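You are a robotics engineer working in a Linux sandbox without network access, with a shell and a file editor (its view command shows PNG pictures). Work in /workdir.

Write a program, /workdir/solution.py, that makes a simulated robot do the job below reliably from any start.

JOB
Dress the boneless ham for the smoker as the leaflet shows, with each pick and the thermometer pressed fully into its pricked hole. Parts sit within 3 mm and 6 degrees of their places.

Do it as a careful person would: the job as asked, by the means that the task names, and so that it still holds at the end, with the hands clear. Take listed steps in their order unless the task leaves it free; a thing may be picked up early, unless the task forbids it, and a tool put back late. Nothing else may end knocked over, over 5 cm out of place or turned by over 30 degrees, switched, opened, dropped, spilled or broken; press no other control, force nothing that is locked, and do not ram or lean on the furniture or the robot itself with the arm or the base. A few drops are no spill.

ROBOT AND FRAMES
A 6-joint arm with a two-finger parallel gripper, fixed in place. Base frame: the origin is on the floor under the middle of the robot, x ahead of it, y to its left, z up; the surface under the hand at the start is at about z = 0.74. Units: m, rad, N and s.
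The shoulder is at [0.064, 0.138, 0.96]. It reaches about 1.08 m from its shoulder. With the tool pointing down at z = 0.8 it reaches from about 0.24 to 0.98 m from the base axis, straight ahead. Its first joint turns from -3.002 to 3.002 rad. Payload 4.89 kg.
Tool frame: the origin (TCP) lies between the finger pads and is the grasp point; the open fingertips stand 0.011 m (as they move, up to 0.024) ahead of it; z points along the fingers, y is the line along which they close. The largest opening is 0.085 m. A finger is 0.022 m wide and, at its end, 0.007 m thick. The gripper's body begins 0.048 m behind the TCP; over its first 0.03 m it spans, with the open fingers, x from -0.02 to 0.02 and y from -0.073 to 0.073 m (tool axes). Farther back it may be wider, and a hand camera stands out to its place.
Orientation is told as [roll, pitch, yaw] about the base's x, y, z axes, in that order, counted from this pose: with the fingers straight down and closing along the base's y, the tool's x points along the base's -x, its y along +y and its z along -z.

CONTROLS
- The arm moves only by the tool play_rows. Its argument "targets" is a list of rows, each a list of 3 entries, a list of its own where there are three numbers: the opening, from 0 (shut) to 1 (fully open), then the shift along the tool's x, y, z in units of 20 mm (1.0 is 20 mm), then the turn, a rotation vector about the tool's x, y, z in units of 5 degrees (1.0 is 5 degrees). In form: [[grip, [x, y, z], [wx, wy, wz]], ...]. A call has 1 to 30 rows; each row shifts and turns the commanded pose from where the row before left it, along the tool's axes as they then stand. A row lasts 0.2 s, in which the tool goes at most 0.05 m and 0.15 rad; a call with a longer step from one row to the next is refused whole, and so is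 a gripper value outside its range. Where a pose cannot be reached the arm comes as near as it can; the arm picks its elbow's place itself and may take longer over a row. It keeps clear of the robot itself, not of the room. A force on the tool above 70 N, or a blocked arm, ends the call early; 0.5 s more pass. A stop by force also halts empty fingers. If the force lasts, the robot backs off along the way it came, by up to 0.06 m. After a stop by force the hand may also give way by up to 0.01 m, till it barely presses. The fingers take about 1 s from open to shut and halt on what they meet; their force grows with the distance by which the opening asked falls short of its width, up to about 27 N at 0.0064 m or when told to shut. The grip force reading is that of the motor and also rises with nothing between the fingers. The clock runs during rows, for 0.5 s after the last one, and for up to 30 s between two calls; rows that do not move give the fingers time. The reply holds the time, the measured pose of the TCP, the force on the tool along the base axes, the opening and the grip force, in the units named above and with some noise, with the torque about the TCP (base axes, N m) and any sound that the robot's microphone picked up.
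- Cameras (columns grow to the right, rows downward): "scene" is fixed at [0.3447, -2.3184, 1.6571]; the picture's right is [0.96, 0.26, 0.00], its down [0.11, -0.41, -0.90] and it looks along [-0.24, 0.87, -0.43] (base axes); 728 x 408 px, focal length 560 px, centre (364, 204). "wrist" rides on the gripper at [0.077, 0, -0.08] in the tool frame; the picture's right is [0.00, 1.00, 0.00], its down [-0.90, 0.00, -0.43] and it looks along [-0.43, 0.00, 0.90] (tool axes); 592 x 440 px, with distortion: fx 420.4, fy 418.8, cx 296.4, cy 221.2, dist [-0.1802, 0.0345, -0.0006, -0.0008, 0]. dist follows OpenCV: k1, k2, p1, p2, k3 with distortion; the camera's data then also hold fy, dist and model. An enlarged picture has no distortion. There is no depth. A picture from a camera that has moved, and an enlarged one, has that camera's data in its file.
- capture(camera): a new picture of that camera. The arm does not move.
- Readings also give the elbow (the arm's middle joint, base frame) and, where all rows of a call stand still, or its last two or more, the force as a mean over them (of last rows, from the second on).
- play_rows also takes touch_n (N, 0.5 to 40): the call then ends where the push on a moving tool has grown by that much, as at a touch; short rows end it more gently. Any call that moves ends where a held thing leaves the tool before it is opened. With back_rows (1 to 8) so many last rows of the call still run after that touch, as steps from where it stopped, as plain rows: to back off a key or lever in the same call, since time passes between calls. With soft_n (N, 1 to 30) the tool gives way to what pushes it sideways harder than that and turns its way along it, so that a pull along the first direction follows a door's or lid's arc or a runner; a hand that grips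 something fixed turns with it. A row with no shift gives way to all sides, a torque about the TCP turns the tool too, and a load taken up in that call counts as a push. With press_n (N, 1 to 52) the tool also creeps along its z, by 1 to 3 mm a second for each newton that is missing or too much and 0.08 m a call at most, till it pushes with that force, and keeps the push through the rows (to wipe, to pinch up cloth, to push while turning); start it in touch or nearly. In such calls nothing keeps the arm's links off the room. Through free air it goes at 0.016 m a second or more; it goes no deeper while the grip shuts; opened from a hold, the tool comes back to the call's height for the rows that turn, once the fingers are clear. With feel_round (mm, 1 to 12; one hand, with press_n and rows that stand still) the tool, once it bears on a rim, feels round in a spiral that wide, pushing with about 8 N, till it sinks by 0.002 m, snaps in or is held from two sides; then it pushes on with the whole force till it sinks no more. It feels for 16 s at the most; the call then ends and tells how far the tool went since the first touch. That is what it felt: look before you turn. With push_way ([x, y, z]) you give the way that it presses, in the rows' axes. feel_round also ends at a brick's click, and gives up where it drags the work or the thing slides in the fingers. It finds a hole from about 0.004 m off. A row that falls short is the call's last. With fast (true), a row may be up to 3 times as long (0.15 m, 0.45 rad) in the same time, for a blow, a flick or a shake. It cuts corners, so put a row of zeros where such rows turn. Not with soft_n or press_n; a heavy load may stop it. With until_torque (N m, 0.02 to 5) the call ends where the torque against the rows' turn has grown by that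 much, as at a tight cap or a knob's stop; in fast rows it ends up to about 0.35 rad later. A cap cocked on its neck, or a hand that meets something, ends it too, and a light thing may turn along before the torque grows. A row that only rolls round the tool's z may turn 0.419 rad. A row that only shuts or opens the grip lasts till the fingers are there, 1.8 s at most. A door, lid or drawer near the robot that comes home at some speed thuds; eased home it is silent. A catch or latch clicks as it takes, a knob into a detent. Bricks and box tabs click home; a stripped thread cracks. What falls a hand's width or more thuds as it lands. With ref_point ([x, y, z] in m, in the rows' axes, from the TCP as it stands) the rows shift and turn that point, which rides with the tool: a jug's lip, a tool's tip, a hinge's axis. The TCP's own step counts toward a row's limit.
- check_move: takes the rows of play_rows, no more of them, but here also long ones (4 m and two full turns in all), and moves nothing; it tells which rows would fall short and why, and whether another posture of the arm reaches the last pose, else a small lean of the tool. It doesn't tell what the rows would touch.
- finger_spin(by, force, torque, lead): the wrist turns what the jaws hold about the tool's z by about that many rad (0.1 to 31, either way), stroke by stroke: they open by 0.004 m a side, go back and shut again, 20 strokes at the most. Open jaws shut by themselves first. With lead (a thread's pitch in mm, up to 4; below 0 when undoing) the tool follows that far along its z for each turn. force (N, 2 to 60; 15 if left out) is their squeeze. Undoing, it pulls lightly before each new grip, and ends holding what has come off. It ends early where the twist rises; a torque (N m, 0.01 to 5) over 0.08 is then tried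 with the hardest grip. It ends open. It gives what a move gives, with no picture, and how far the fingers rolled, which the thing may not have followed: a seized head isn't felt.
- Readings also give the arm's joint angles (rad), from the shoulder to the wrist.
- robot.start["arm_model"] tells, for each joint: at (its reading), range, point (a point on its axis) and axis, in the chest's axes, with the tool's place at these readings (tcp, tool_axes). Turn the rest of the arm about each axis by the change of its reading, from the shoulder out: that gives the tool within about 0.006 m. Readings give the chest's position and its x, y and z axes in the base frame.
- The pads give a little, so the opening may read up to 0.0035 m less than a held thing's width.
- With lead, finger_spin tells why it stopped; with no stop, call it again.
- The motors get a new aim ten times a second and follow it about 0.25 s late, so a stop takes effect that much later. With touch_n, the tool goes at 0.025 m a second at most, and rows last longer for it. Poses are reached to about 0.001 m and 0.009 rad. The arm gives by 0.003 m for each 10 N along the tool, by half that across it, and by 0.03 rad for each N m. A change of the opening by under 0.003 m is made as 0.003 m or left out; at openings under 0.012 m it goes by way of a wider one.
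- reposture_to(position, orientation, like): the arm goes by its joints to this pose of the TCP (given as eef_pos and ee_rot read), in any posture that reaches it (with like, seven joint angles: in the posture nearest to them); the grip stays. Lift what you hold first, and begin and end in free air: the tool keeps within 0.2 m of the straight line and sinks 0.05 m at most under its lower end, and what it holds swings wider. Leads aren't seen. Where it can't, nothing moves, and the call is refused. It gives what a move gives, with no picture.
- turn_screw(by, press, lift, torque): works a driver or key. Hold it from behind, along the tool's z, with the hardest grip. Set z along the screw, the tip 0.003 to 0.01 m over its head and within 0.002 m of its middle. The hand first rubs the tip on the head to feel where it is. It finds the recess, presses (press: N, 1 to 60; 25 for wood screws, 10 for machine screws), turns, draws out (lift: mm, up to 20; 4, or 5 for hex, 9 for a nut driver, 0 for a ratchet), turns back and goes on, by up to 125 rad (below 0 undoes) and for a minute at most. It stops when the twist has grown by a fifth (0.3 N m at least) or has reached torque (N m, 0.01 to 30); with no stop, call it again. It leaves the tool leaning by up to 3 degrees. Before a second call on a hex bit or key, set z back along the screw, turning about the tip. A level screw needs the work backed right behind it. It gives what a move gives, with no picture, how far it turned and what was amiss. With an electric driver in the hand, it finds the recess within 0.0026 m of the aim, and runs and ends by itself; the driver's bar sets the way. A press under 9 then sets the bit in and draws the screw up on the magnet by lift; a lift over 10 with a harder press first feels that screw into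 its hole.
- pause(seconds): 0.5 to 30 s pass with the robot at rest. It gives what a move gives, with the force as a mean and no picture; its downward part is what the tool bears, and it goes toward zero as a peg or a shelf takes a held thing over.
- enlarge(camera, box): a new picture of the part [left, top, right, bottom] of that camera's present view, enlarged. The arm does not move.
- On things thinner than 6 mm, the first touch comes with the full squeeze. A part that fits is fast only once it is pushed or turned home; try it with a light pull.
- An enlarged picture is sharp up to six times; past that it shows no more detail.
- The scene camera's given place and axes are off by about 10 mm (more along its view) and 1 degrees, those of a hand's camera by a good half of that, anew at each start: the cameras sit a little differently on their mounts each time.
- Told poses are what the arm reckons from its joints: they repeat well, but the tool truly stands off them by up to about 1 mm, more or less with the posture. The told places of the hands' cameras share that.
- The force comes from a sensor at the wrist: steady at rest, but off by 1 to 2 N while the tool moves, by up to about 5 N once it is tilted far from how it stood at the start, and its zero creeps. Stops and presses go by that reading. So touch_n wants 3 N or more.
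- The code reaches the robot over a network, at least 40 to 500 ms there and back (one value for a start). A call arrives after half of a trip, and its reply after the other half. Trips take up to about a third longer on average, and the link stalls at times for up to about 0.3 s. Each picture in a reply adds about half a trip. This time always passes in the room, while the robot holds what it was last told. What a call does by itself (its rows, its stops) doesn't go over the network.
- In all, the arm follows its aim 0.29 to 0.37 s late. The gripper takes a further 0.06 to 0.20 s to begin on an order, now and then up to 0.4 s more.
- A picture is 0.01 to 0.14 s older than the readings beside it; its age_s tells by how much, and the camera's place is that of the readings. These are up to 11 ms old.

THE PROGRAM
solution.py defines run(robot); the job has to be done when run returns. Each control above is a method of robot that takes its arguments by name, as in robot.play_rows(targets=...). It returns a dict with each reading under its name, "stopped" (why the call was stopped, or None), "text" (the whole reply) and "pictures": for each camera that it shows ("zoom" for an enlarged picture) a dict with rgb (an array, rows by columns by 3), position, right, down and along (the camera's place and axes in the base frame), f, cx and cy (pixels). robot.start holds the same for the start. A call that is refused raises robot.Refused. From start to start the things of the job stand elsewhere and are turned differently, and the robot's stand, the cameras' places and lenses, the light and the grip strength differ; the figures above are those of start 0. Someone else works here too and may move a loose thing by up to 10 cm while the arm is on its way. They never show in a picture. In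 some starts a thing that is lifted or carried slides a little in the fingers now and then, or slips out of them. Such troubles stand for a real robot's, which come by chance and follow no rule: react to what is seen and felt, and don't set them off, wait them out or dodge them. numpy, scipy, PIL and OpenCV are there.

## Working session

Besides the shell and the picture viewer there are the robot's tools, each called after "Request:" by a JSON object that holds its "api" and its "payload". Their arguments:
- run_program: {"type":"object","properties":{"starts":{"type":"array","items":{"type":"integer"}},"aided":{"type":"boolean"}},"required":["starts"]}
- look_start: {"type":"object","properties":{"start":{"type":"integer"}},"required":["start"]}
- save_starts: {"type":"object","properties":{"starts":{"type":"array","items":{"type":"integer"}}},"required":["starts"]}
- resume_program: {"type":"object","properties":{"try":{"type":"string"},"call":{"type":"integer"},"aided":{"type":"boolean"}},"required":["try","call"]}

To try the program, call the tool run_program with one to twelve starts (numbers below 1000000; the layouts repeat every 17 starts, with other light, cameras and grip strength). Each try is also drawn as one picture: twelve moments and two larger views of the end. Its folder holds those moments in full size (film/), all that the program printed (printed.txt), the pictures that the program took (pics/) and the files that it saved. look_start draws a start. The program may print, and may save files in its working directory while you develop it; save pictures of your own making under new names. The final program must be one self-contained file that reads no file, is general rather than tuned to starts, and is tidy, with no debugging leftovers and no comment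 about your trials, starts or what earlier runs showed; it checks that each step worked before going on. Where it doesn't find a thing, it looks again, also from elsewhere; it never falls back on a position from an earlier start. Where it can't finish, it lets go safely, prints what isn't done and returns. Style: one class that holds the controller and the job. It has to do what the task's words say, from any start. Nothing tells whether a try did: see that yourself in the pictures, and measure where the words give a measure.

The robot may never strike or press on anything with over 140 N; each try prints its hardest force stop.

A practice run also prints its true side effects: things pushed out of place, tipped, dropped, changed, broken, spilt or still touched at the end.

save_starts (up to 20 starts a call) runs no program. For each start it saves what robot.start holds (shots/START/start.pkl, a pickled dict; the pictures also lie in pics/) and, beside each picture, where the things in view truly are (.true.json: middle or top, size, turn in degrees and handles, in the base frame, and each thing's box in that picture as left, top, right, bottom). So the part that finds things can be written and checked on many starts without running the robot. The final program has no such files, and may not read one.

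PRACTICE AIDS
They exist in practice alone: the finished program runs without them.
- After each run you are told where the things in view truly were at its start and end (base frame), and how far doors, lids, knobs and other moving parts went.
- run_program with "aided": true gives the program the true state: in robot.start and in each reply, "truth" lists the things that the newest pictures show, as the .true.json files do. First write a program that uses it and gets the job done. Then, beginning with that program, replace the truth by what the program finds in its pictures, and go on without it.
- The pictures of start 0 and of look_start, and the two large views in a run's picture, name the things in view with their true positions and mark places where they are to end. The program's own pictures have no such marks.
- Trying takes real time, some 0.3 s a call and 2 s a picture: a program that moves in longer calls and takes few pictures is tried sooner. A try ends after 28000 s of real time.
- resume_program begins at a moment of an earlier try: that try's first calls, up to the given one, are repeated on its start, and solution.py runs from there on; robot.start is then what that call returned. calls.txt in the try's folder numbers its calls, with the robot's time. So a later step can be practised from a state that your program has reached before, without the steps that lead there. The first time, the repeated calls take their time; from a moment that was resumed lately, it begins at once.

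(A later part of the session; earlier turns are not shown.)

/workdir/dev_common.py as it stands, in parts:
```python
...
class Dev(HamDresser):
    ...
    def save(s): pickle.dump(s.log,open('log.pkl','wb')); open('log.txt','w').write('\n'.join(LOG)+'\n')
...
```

View /workdir/tmp/b54.png

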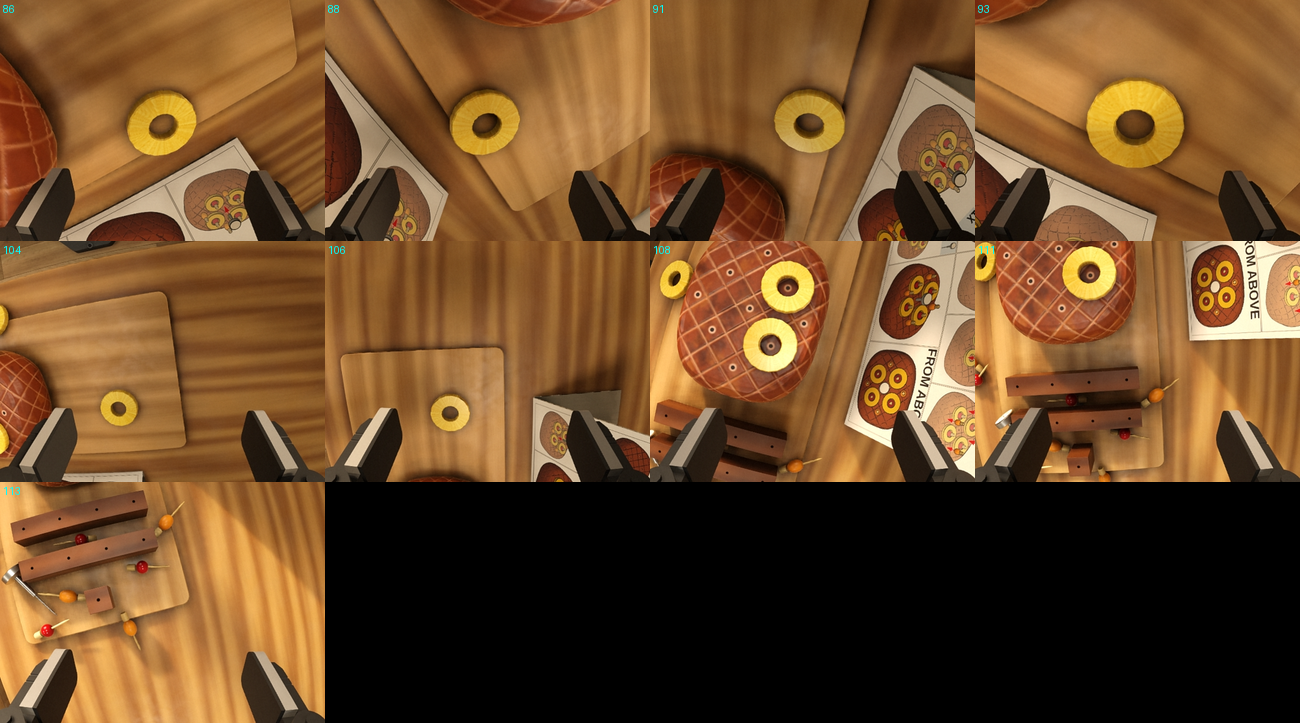

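View /workdir/tmp/b55.png

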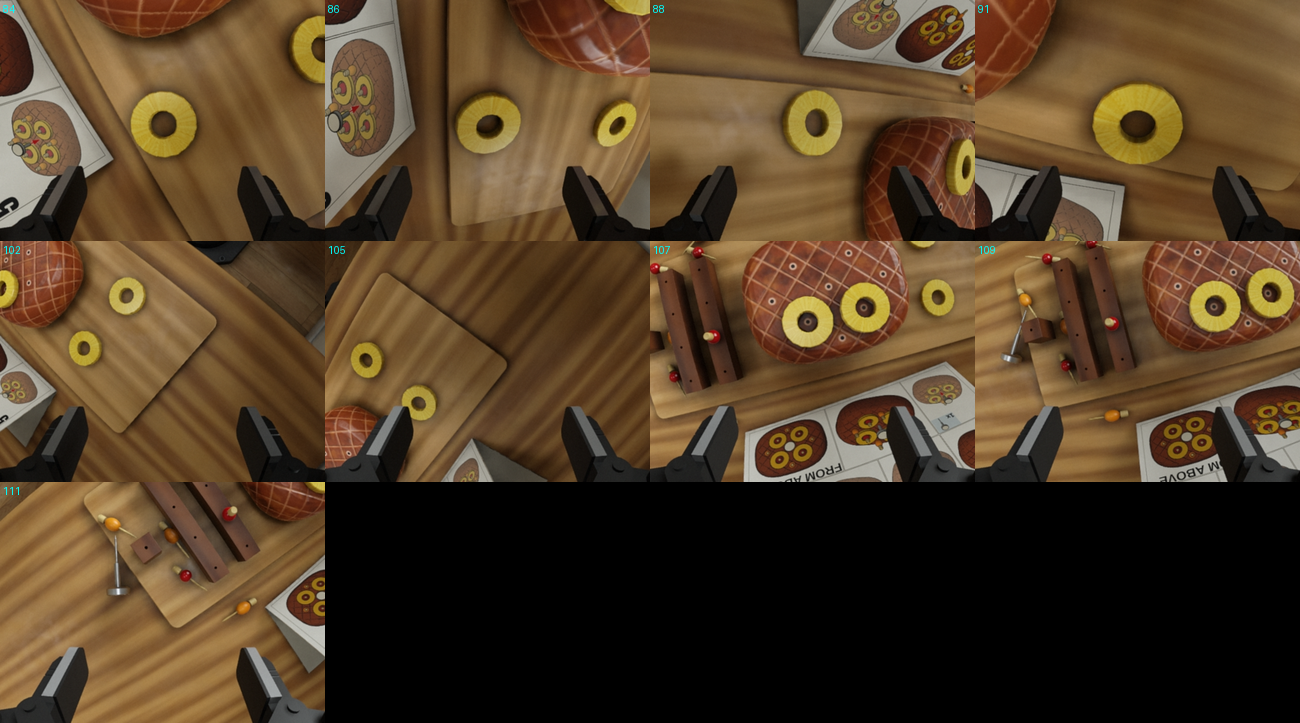

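View /workdir/tmp/b56.png

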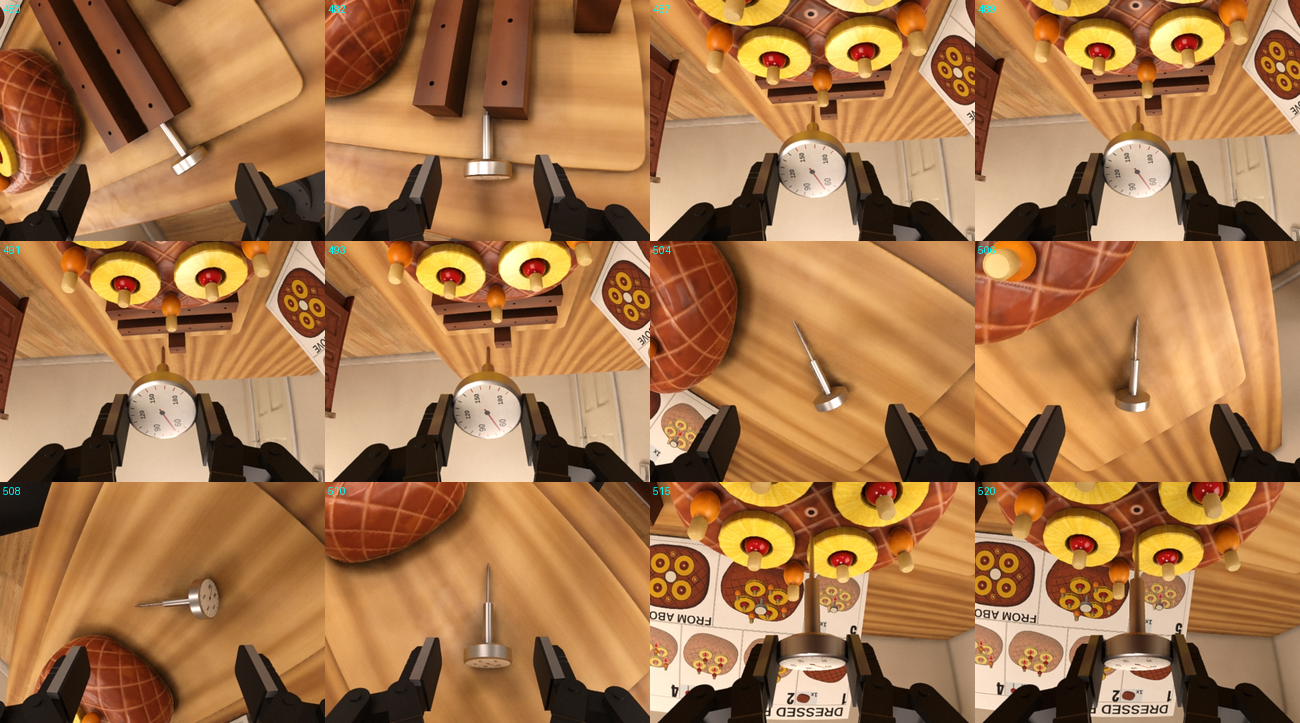

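Request:
{"api": "run_program", "payload": {"starts": [63,64,65,66,67,68,69]}}

```text
start 63: the program ran to its end; ended at 1036 s after 401 calls; force stops 0; side effects: none; picture: runs/047_start63/film.png
truly, at the start (base frame, m): pineapple ring middle [0.286, 0.635, 0.758], turned -28.0 degrees; pineapple ring middle [0.164, 0.718, 0.758], turned -174.0 degrees; pineapple ring middle [0.154, 0.464, 0.758], turned 91.0 degrees; pineapple ring middle [0.085, 0.639, 0.758], turned 140.0 degrees; cherry pick middle [0.643, 0.089, 0.752], turned -57.0 degrees; cherry pick middle [0.503, 0.263, 0.792], turned -45.0 degrees; cherry pick middle [0.695, 0.123, 0.752], turned 133.0 degrees; cherry pick middle [0.697, 0.318, 0.764], turned -33.0 degrees; kumquat pick middle [0.46, 0.117, 0.752], turned 70.0 degrees; kumquat pick middle [0.472, 0.138, 0.764], turned 78.0 degrees; kumquat pick middle [0.404, 0.157, 0.752], turned -161.0 degrees; kumquat pick middle [0.618, 0.392, 0.764], turned 20.0 degrees; meat thermometer middle [0.556, 0.109, 0.757], turned -158.0 degrees; boneless ham middle [0.394, 0.429, 0.797], turned -45.0 degrees; carving board middle [0.387, 0.422, 0.773], turned -45.0 degrees
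truly, at the end (base frame, m): pineapple ring middle [0.395, 0.371, 0.848], turned -52.0 degrees; pineapple ring middle [0.394, 0.488, 0.848], turned -173.0 degrees; pineapple ring middle [0.453, 0.429, 0.848], turned 63.0 degrees; pineapple ring middle [0.336, 0.43, 0.848], turned 79.0 degrees; cherry pick middle [0.394, 0.488, 0.842], turned -163.0 degrees; cherry pick middle [0.335, 0.429, 0.842], turned -19.0 degrees; cherry pick middle [0.453, 0.429, 0.842], turned 142.0 degrees; cherry pick middle [0.394, 0.371, 0.842], turned 155.0 degrees; kumquat pick middle [0.34, 0.376, 0.846], turned -137.0 degrees; kumquat pick middle [0.453, 0.371, 0.846], turned 176.0 degrees; kumquat pick middle [0.335, 0.488, 0.846], turned 148.0 degrees; kumquat pick middle [0.448, 0.483, 0.846], turned -153.0 degrees; meat thermometer middle [0.394, 0.429, 0.845], turned -147.0 degrees; boneless ham middle [0.394, 0.429, 0.797], turned -45.0 degrees; carving board middle [0.387, 0.422, 0.773], turned -45.0 degrees; ham garnish leaflet middle [0.56, 0.675, 0.873], turned -38.0 degrees
truly, parts that move: brown carton front bottom flap turns from 90 (shut) to 0 (open) degrees: 0 at the start, 0 to 0 on the way, 0 at the end
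The ham is dressed.

start 64: the program ran to its end; ended at 1294 s after 431 calls; force stops 0; side effects: none; picture: runs/047_start64/film.png
truly, at the start (base frame, m): pineapple ring middle [0.355, 0.68, 0.758], turned -45.0 degrees; pineapple ring middle [0.361, 0.807, 0.757], turned -115.0 degrees; pineapple ring middle [0.164, 0.57, 0.757], turned -53.0 degrees; pineapple ring middle [0.216, 0.738, 0.758], turned 109.0 degrees; cherry pick middle [0.678, 0.13, 0.752], turned 57.0 degrees; cherry pick middle [0.746, 0.204, 0.75], turned -146.0 degrees; cherry pick middle [0.551, 0.211, 0.764], turned -114.0 degrees; kumquat pick middle [0.539, 0.185, 0.752], turned 111.0 degrees; kumquat pick middle [0.662, 0.233, 0.762], turned 178.0 degrees; kumquat pick middle [0.437, 0.249, 0.752], turned 20.0 degrees; kumquat pick middle [0.696, 0.459, 0.762], turned -8.0 degrees; meat thermometer middle [0.622, 0.172, 0.763], turned -106.0 degrees; boneless ham middle [0.465, 0.5, 0.797], turned -45.0 degrees; carving board middle [0.458, 0.493, 0.773], turned -45.0 degrees
truly, at the end (base frame, m): pineapple ring middle [0.464, 0.559, 0.848], turned -30.0 degrees; pineapple ring middle [0.465, 0.442, 0.848], turned -146.0 degrees; pineapple ring middle [0.406, 0.501, 0.848], turned -90.0 degrees; pineapple ring middle [0.523, 0.5, 0.848], turned 80.0 degrees; cherry pick middle [0.465, 0.559, 0.842], turned 23.0 degrees; cherry pick middle [0.523, 0.5, 0.842], turned 77.0 degrees; cherry pick middle [0.406, 0.5, 0.842], turned 58.0 degrees; cherry pick middle [0.465, 0.441, 0.842], turned 157.0 degrees; kumquat pick middle [0.406, 0.559, 0.846], turned -34.0 degrees; kumquat pick middle [0.411, 0.446, 0.846], turned 176.0 degrees; kumquat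 pick middle [0.518, 0.554, 0.846], turned -90.0 degrees; kumquat pick middle [0.523, 0.441, 0.846], turned 163.0 degrees; meat thermometer middle [0.465, 0.5, 0.845], turned -26.0 degrees; boneless ham middle [0.465, 0.5, 0.797], turned -45.0 degrees; carving board middle [0.458, 0.493, 0.773], turned -45.0 degrees; ham garnish leaflet middle [0.698, 0.672, 0.873], turned -44.0 degrees
The ham is dressed.

start 65: the program ran to its end; ended at 1111 s after 446 calls; force stops 0; side effects: none; picture: runs/047_start65/film.png
truly, at the start (base frame, m): pineapple ring middle [0.217, 0.75, 0.758], turned -146.0 degrees; pineapple ring middle [0.051, 0.552, 0.758], turned 147.0 degrees; pineapple ring middle [0.1, 0.677, 0.758], turned 20.0 degrees; cherry pick middle [0.538, 0.321, 0.764], turned -62.0 degrees; cherry pick middle [0.386, 0.182, 0.751], turned 127.0 degrees; cherry pick middle [0.332, 0.224, 0.752], turned -25.0 degrees; cherry pick middle [0.569, 0.434, 0.765], turned 73.0 degrees; kumquat pick middle [0.541, 0.154, 0.764], turned 115.0 degrees; kumquat pick middle [0.413, 0.142, 0.75], turned 102.0 degrees; kumquat pick middle [0.608, 0.132, 0.752], turned 9.0 degrees; kumquat pick middle [0.713, 0.363, 0.752], turned 33.0 degrees; meat thermometer middle [0.644, 0.158, 0.758], turned -61.0 degrees; boneless ham middle [0.359, 0.465, 0.797], turned -45.0 degrees; carving board middle [0.351, 0.457, 0.773], turned -45.0 degrees
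truly, at the end (base frame, m): pineapple ring middle [0.3, 0.464, 0.848], turned -23.0 degrees; pineapple ring middle [0.359, 0.406, 0.848], turned -175.0 degrees; pineapple ring middle [0.359, 0.523, 0.848], turned 147.0 degrees; pineapple ring middle [0.418, 0.464, 0.848], turned -17.0 degrees; cherry pick middle [0.3, 0.465, 0.842], turned 72.0 degrees; cherry pick middle [0.359, 0.406, 0.842], turned -169.0 degrees; cherry pick middle [0.417, 0.465, 0.842], turned 111.0 degrees; cherry pick middle [0.359, 0.523, 0.842], turned 17.0 degrees; kumquat pick middle [0.417, 0.406, 0.846], turned 159.0 degrees; kumquat pick middle [0.305, 0.411, 0.846], turned 131.0 degrees; kumquat pick middle [0.3, 0.523, 0.846], turned -73.0 degrees; kumquat pick middle [0.412, 0.518, 0.846], turned 68.0 degrees; meat thermometer middle [0.359, 0.465, 0.845], turned -16.0 degrees; boneless ham middle [0.359, 0.465, 0.797], turned -45.0 degrees; carving board middle [0.351, 0.458, 0.773], turned -45.0 degrees; ham garnish leaflet middle [0.51, 0.73, 0.873], turned -40.0 degrees
truly, parts that move: brown carton left bottom flap turns from 90 (shut) to 0 (open) degrees: 0 at the start, 0 to 0 on the way, 0 at the end; brown carton front bottom flap turns from 90 (shut) to 0 (open) degrees: 0 at the start, 0 to 0 on the way, 0 at the end; brown carton back bottom flap turns from 90 (shut) to 0 (open) degrees: 0 at the start, 0 to 0 on the way, 0 at the end
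The ham is dressed.

start 66: the program ran to its end; ended at 1037 s after 389 calls; force stops 0; side effects: none; picture: runs/047_start66/film.png
truly, at the start (base frame, m): pineapple ring middle [0.193, 0.675, 0.758], turned -74.0 degrees; pineapple ring middle [0.238, 0.493, 0.758], turned -45.0 degrees; pineapple ring middle [0.085, 0.537, 0.758], turned 138.0 degrees; cherry pick middle [0.445, 0.174, 0.764], turned 55.0 degrees; cherry pick middle [0.539, 0.228, 0.792], turned -45.0 degrees; cherry pick middle [0.46, 0.068, 0.752], turned -49.0 degrees; cherry pick middle [0.61, 0.407, 0.764], turned -92.0 degrees; kumquat pick middle [0.616, 0.11, 0.762], turned 96.0 degrees; kumquat pick middle [0.424, 0.136, 0.752], turned -68.0 degrees; kumquat pick middle [0.498, 0.073, 0.752], turned -172.0 degrees; kumquat pick middle [0.75, 0.218, 0.764], turned -136.0 degrees; meat thermometer middle [0.723, 0.03, 0.751], turned -80.0 degrees; carving board middle [0.422, 0.387, 0.773], turned -45.0 degrees; boneless ham middle [0.429, 0.394, 0.797], turned -45.0 degrees
truly, at the end (base frame, m): pineapple ring middle [0.429, 0.335, 0.848], turned 122.0 degrees; pineapple ring middle [0.372, 0.393, 0.848], turned -141.0 degrees; pineapple ring middle [0.43, 0.453, 0.848], turned -61.0 degrees; pineapple ring middle [0.488, 0.393, 0.848], turned 94.0 degrees; cherry pick middle [0.371, 0.394, 0.842], turned 152.0 degrees; cherry pick middle [0.429, 0.335, 0.842], turned -33.0 degrees; cherry pick middle [0.488, 0.394, 0.842], turned 137.0 degrees; cherry pick middle [0.429, 0.453, 0.842], turned 156.0 degrees; kumquat pick middle [0.371, 0.453, 0.846], turned -175.0 degrees; kumquat pick middle [0.483, 0.448, 0.846], turned 112.0 degrees; kumquat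 pick middle [0.376, 0.34, 0.846], turned -75.0 degrees; kumquat pick middle [0.488, 0.335, 0.846], turned 179.0 degrees; meat thermometer middle [0.429, 0.394, 0.845], turned -56.0 degrees; boneless ham middle [0.429, 0.394, 0.797], turned -45.0 degrees; carving board middle [0.422, 0.387, 0.773], turned -45.0 degrees; ham garnish leaflet middle [0.64, 0.594, 0.873], turned -45.0 degrees
truly, parts that move: brown carton left bottom flap turns from 90 (shut) to 0 (open) degrees: 0 at the start, 0 to 0 on the way, 0 at the end; brown carton front bottom flap turns from 90 (shut) to 0 (open) degrees: 0 at the start, 0 to 0 on the way, 0 at the end; brown carton back bottom flap turns from 90 (shut) to 0 (open) degrees: 0 at the start, 0 to 0 on the way, 0 at the end
The ham is dressed.

start 67: the program ran to its end; ended at 1045 s after 414 calls; force stops 0; side effects: none; picture: runs/047_start67/film.png
truly, at the start (base frame, m): pineapple ring middle [0.461, 0.645, 0.758], turned -45.0 degrees; pineapple ring middle [0.43, 0.779, 0.758], turned -53.0 degrees; pineapple ring middle [0.315, 0.51, 0.758], turned 41.0 degrees; pineapple ring middle [0.226, 0.647, 0.758], turned -76.0 degrees; cherry pick middle [0.63, 0.162, 0.752], turned 38.0 degrees; cherry pick middle [0.689, 0.138, 0.764], turned 84.0 degrees; cherry pick middle [0.723, 0.341, 0.792], turned -45.0 degrees; cherry pick middle [0.84, 0.261, 0.764], turned 37.0 degrees; kumquat pick middle [0.759, 0.152, 0.762], turned 71.0 degrees; kumquat pick middle [0.828, 0.185, 0.762], turned -96.0 degrees; kumquat pick middle [0.542, 0.252, 0.752], turned -24.0 degrees; kumquat pick middle [0.728, 0.5, 0.764], turned -2.0 degrees; meat thermometer middle [0.595, 0.23, 0.758], turned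 69.0 degrees; boneless ham middle [0.571, 0.465, 0.797], turned -45.0 degrees; carving board middle [0.564, 0.457, 0.773], turned -45.0 degrees
truly, at the end (base frame, m): pineapple ring middle [0.572, 0.523, 0.848], turned -75.0 degrees; pineapple ring middle [0.63, 0.464, 0.848], turned -84.0 degrees; pineapple ring middle [0.571, 0.405, 0.848], turned 18.0 degrees; pineapple ring middle [0.512, 0.465, 0.848], turned -122.0 degrees; cherry pick middle [0.512, 0.465, 0.842], turned 75.0 degrees; cherry pick middle [0.571, 0.523, 0.842], turned 74.0 degrees; cherry pick middle [0.629, 0.465, 0.842], turned -34.0 degrees; cherry pick middle [0.571, 0.406, 0.842], turned -160.0 degrees; kumquat pick middle [0.624, 0.518, 0.846], turned -169.0 degrees; kumquat pick middle [0.517, 0.411, 0.846], turned 167.0 degrees; kumquat pick middle [0.629, 0.406, 0.846], turned 140.0 degrees; kumquat pick middle [0.512, 0.523, 0.846], turned -140.0 degrees; meat thermometer middle [0.571, 0.465, 0.845], turned 140.0 degrees; boneless ham middle [0.571, 0.465, 0.797], turned -45.0 degrees; carving board middle [0.564, 0.458, 0.773], turned -45.0 degrees; ham garnish leaflet middle [0.816, 0.622, 0.873], turned -43.0 degrees
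The ham is dressed.

start 68: the program ran to its end; ended at 1238 s after 446 calls; force stops 0; side effects: none; picture: runs/047_start68/film.png
truly, at the start (base frame, m): pineapple ring middle [0.292, 0.712, 0.758], turned -76.0 degrees; pineapple ring middle [0.216, 0.457, 0.758], turned 38.0 degrees; pineapple ring middle [0.129, 0.563, 0.758], turned -64.0 degrees; cherry pick middle [0.557, 0.285, 0.764], turned -53.0 degrees; cherry pick middle [0.578, 0.093, 0.764], turned -2.0 degrees; cherry pick middle [0.726, 0.263, 0.764], turned -12.0 degrees; kumquat pick middle [0.41, 0.138, 0.75], turned 97.0 degrees; kumquat pick middle [0.523, 0.06, 0.752], turned -48.0 degrees; kumquat pick middle [0.452, 0.18, 0.762], turned 125.0 degrees; kumquat pick middle [0.618, 0.348, 0.764], turned 115.0 degrees; meat thermometer middle [0.678, 0.118, 0.758], turned 179.0 degrees; boneless ham middle [0.429, 0.394, 0.797], turned -45.0 degrees; carving board middle [0.422, 0.387, 0.773], turned -45.0 degrees
truly, at the end (base frame, m): pineapple ring middle [0.372, 0.393, 0.848], turned -3.0 degrees; pineapple ring middle [0.431, 0.335, 0.848], turned -114.0 degrees; pineapple ring middle [0.43, 0.453, 0.848], turned -6.0 degrees; pineapple ring middle [0.489, 0.395, 0.848], turned -103.0 degrees; cherry pick middle [0.429, 0.335, 0.842], turned 124.0 degrees; cherry pick middle [0.371, 0.394, 0.842], turned 141.0 degrees; cherry pick middle [0.429, 0.453, 0.842], turned 145.0 degrees; cherry pick middle [0.488, 0.394, 0.842], turned 133.0 degrees; kumquat pick middle [0.376, 0.34, 0.846], turned 159.0 degrees; kumquat pick middle [0.488, 0.335, 0.846], turned 156.0 degrees; kumquat pick middle [0.371, 0.453, 0.846], turned -155.0 degrees; kumquat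 pick middle [0.483, 0.448, 0.846], turned 156.0 degrees; meat thermometer middle [0.429, 0.394, 0.845], turned -161.0 degrees; boneless ham middle [0.429, 0.394, 0.797], turned -45.0 degrees; carving board middle [0.422, 0.387, 0.773], turned -45.0 degrees; ham garnish leaflet middle [0.604, 0.619, 0.873], turned -50.0 degrees
truly, parts that move: brown carton left wall turns from 90 (shut) to 0 (open) degrees: 2 at the start, 2 to 2 on the way, 2 at the end; brown carton left bottom flap turns from 90 (shut) to 0 (open) degrees: 0 at the start, 0 to 0 on the way, 0 at the end; brown carton front bottom flap turns from 90 (shut) to 0 (open) degrees: 0 at the start, 0 to 0 on the way, 0 at the end; brown carton back wall turns from 90 (shut) to 0 (open) degrees: 178 at the start, 178 to 178 on the way, 178 at the end; brown carton back bottom flap turns from 90 (shut) to 0 (open) degrees: 0 at the start, 0 to 0 on the way, 0 at the end
The ham is dressed.

start 69: the program ran to its end; ended at 1130 s after 412 calls; force stops 0; side effects: none; picture: runs/047_start69/film.png
truly, at the start (base frame, m): pineapple ring middle [0.414, 0.619, 0.756], turned 66.0 degrees; pineapple ring middle [0.329, 0.531, 0.758], turned 140.0 degrees; pineapple ring middle [0.226, 0.583, 0.758], turned -82.0 degrees; pineapple ring middle [0.184, 0.468, 0.758], turned 103.0 degrees; cherry pick middle [0.5, 0.046, 0.752], turned -144.0 degrees; cherry pick middle [0.506, 0.117, 0.764], turned 35.0 degrees; cherry pick middle [0.652, 0.199, 0.792], turned -45.0 degrees; cherry pick middle [0.733, 0.275, 0.764], turned -120.0 degrees; kumquat pick middle [0.656, 0.058, 0.762], turned 111.0 degrees; kumquat pick middle [0.593, 0.004, 0.762], turned -177.0 degrees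; kumquat pick middle [0.714, 0.028, 0.764], turned -179.0 degrees; kumquat pick middle [0.769, 0.122, 0.764], turned -61.0 degrees; meat thermometer middle [0.834, 0.006, 0.751], turned -82.0 degrees; boneless ham middle [0.5, 0.323, 0.797], turned -45.0 degrees; carving board middle [0.493, 0.316, 0.773], turned -45.0 degrees
truly, at the end (base frame, m): pineapple ring middle [0.442, 0.324, 0.848], turned 27.0 degrees; pineapple ring middle [0.5, 0.265, 0.848], turned 101.0 degrees; pineapple ring middle [0.559, 0.323, 0.848], turned -127.0 degrees; pineapple ring middle [0.5, 0.382, 0.848], turned 49.0 degrees; cherry pick middle [0.5, 0.264, 0.842], turned 20.0 degrees; cherry pick middle [0.5, 0.382, 0.842], turned 172.0 degrees; cherry pick middle [0.559, 0.323, 0.842], turned -25.0 degrees; cherry pick middle [0.441, 0.323, 0.842], turned 88.0 degrees; kumquat pick middle [0.446, 0.269, 0.846], turned 157.0 degrees; kumquat pick middle [0.554, 0.377, 0.846], turned -143.0 degrees; kumquat pick middle [0.441, 0.382, 0.846], turned -174.0 degrees; kumquat pick middle [0.559, 0.264, 0.846], turned 168.0 degrees; meat thermometer middle [0.5, 0.323, 0.845], turned -71.0 degrees; boneless ham middle [0.5, 0.323, 0.797], turned -45.0 degrees; carving board middle [0.493, 0.316, 0.773], turned -45.0 degrees; ham garnish leaflet middle [0.724, 0.52, 0.873], turned -53.0 degrees
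The ham is dressed.
```

```bash
cd /workdir && cmp solution.py runs/047_start69/solution.py && cmp solution.py runs/046_start53/solution.py && echo same; grep -n -i -E "open\(|pickle|truth|import |^class |trial|debug" solution.py; grep -n "print(" solution.py; python - <<'E'
from PIL import Image
ims=[Image.open(f'runs/{r}/film.png').crop((690,600,1230,1000)).resize((432,320),Image.LANCZOS) for r in ['047_start68','047_start66','047_start64','046_start59','046_start53','046_start62']]
o=Image.new('RGB',(1296,640))
for i,m in enumerate(ims): o.paste(m,(i%3*432,i//3*320))
o.save('tmp/ends.png')
E
```

```text
same
7:import itertools
8:from types import SimpleNamespace as Record
10:import cv2
11:import numpy as np
12:from scipy.optimize import least_squares
13:from scipy.spatial import ConvexHull
14:from scipy.spatial.transform import Rotation
347:class Trouble(Exception):
351:class HamDresser:
1357:                print(f"The {kind} at hole {hole} still looks out of place.")
1856:                print(f"Trying again: {new}.")
1866:            print(f"The hand could not withdraw: {trouble}.")
1873:            print("The ham is dressed.")
1876:            print(f"Not done ({trouble}). Still to be placed: {left}.")
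```

View /workdir/tmp/ends.png

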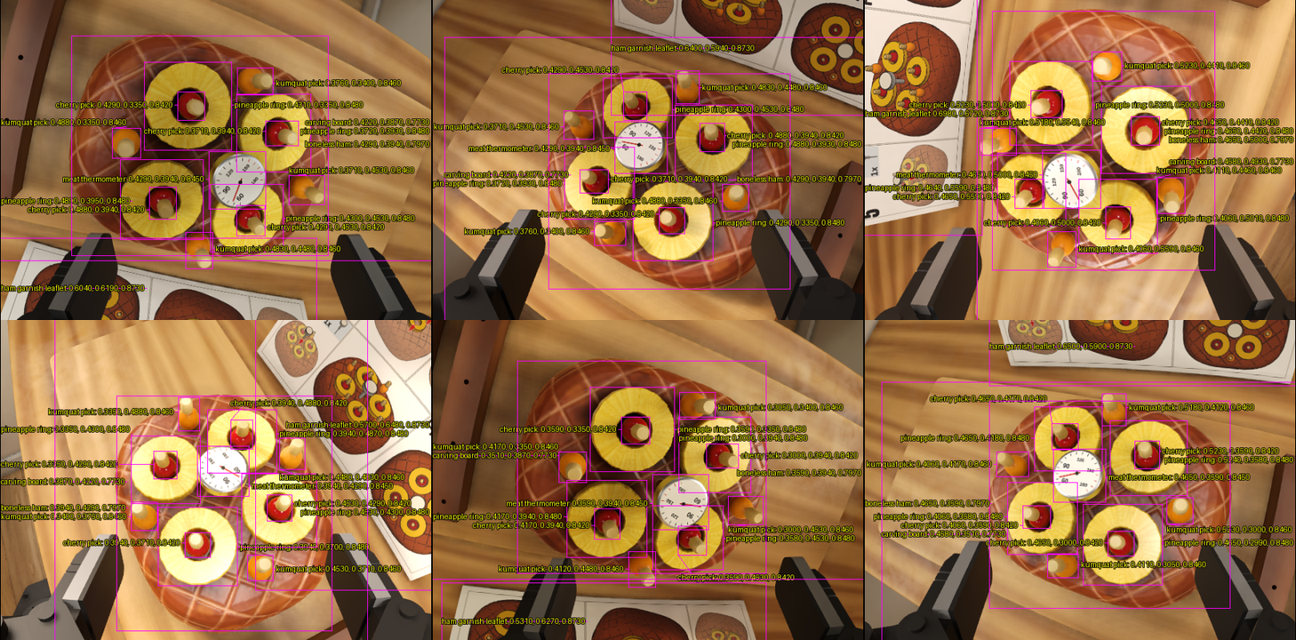

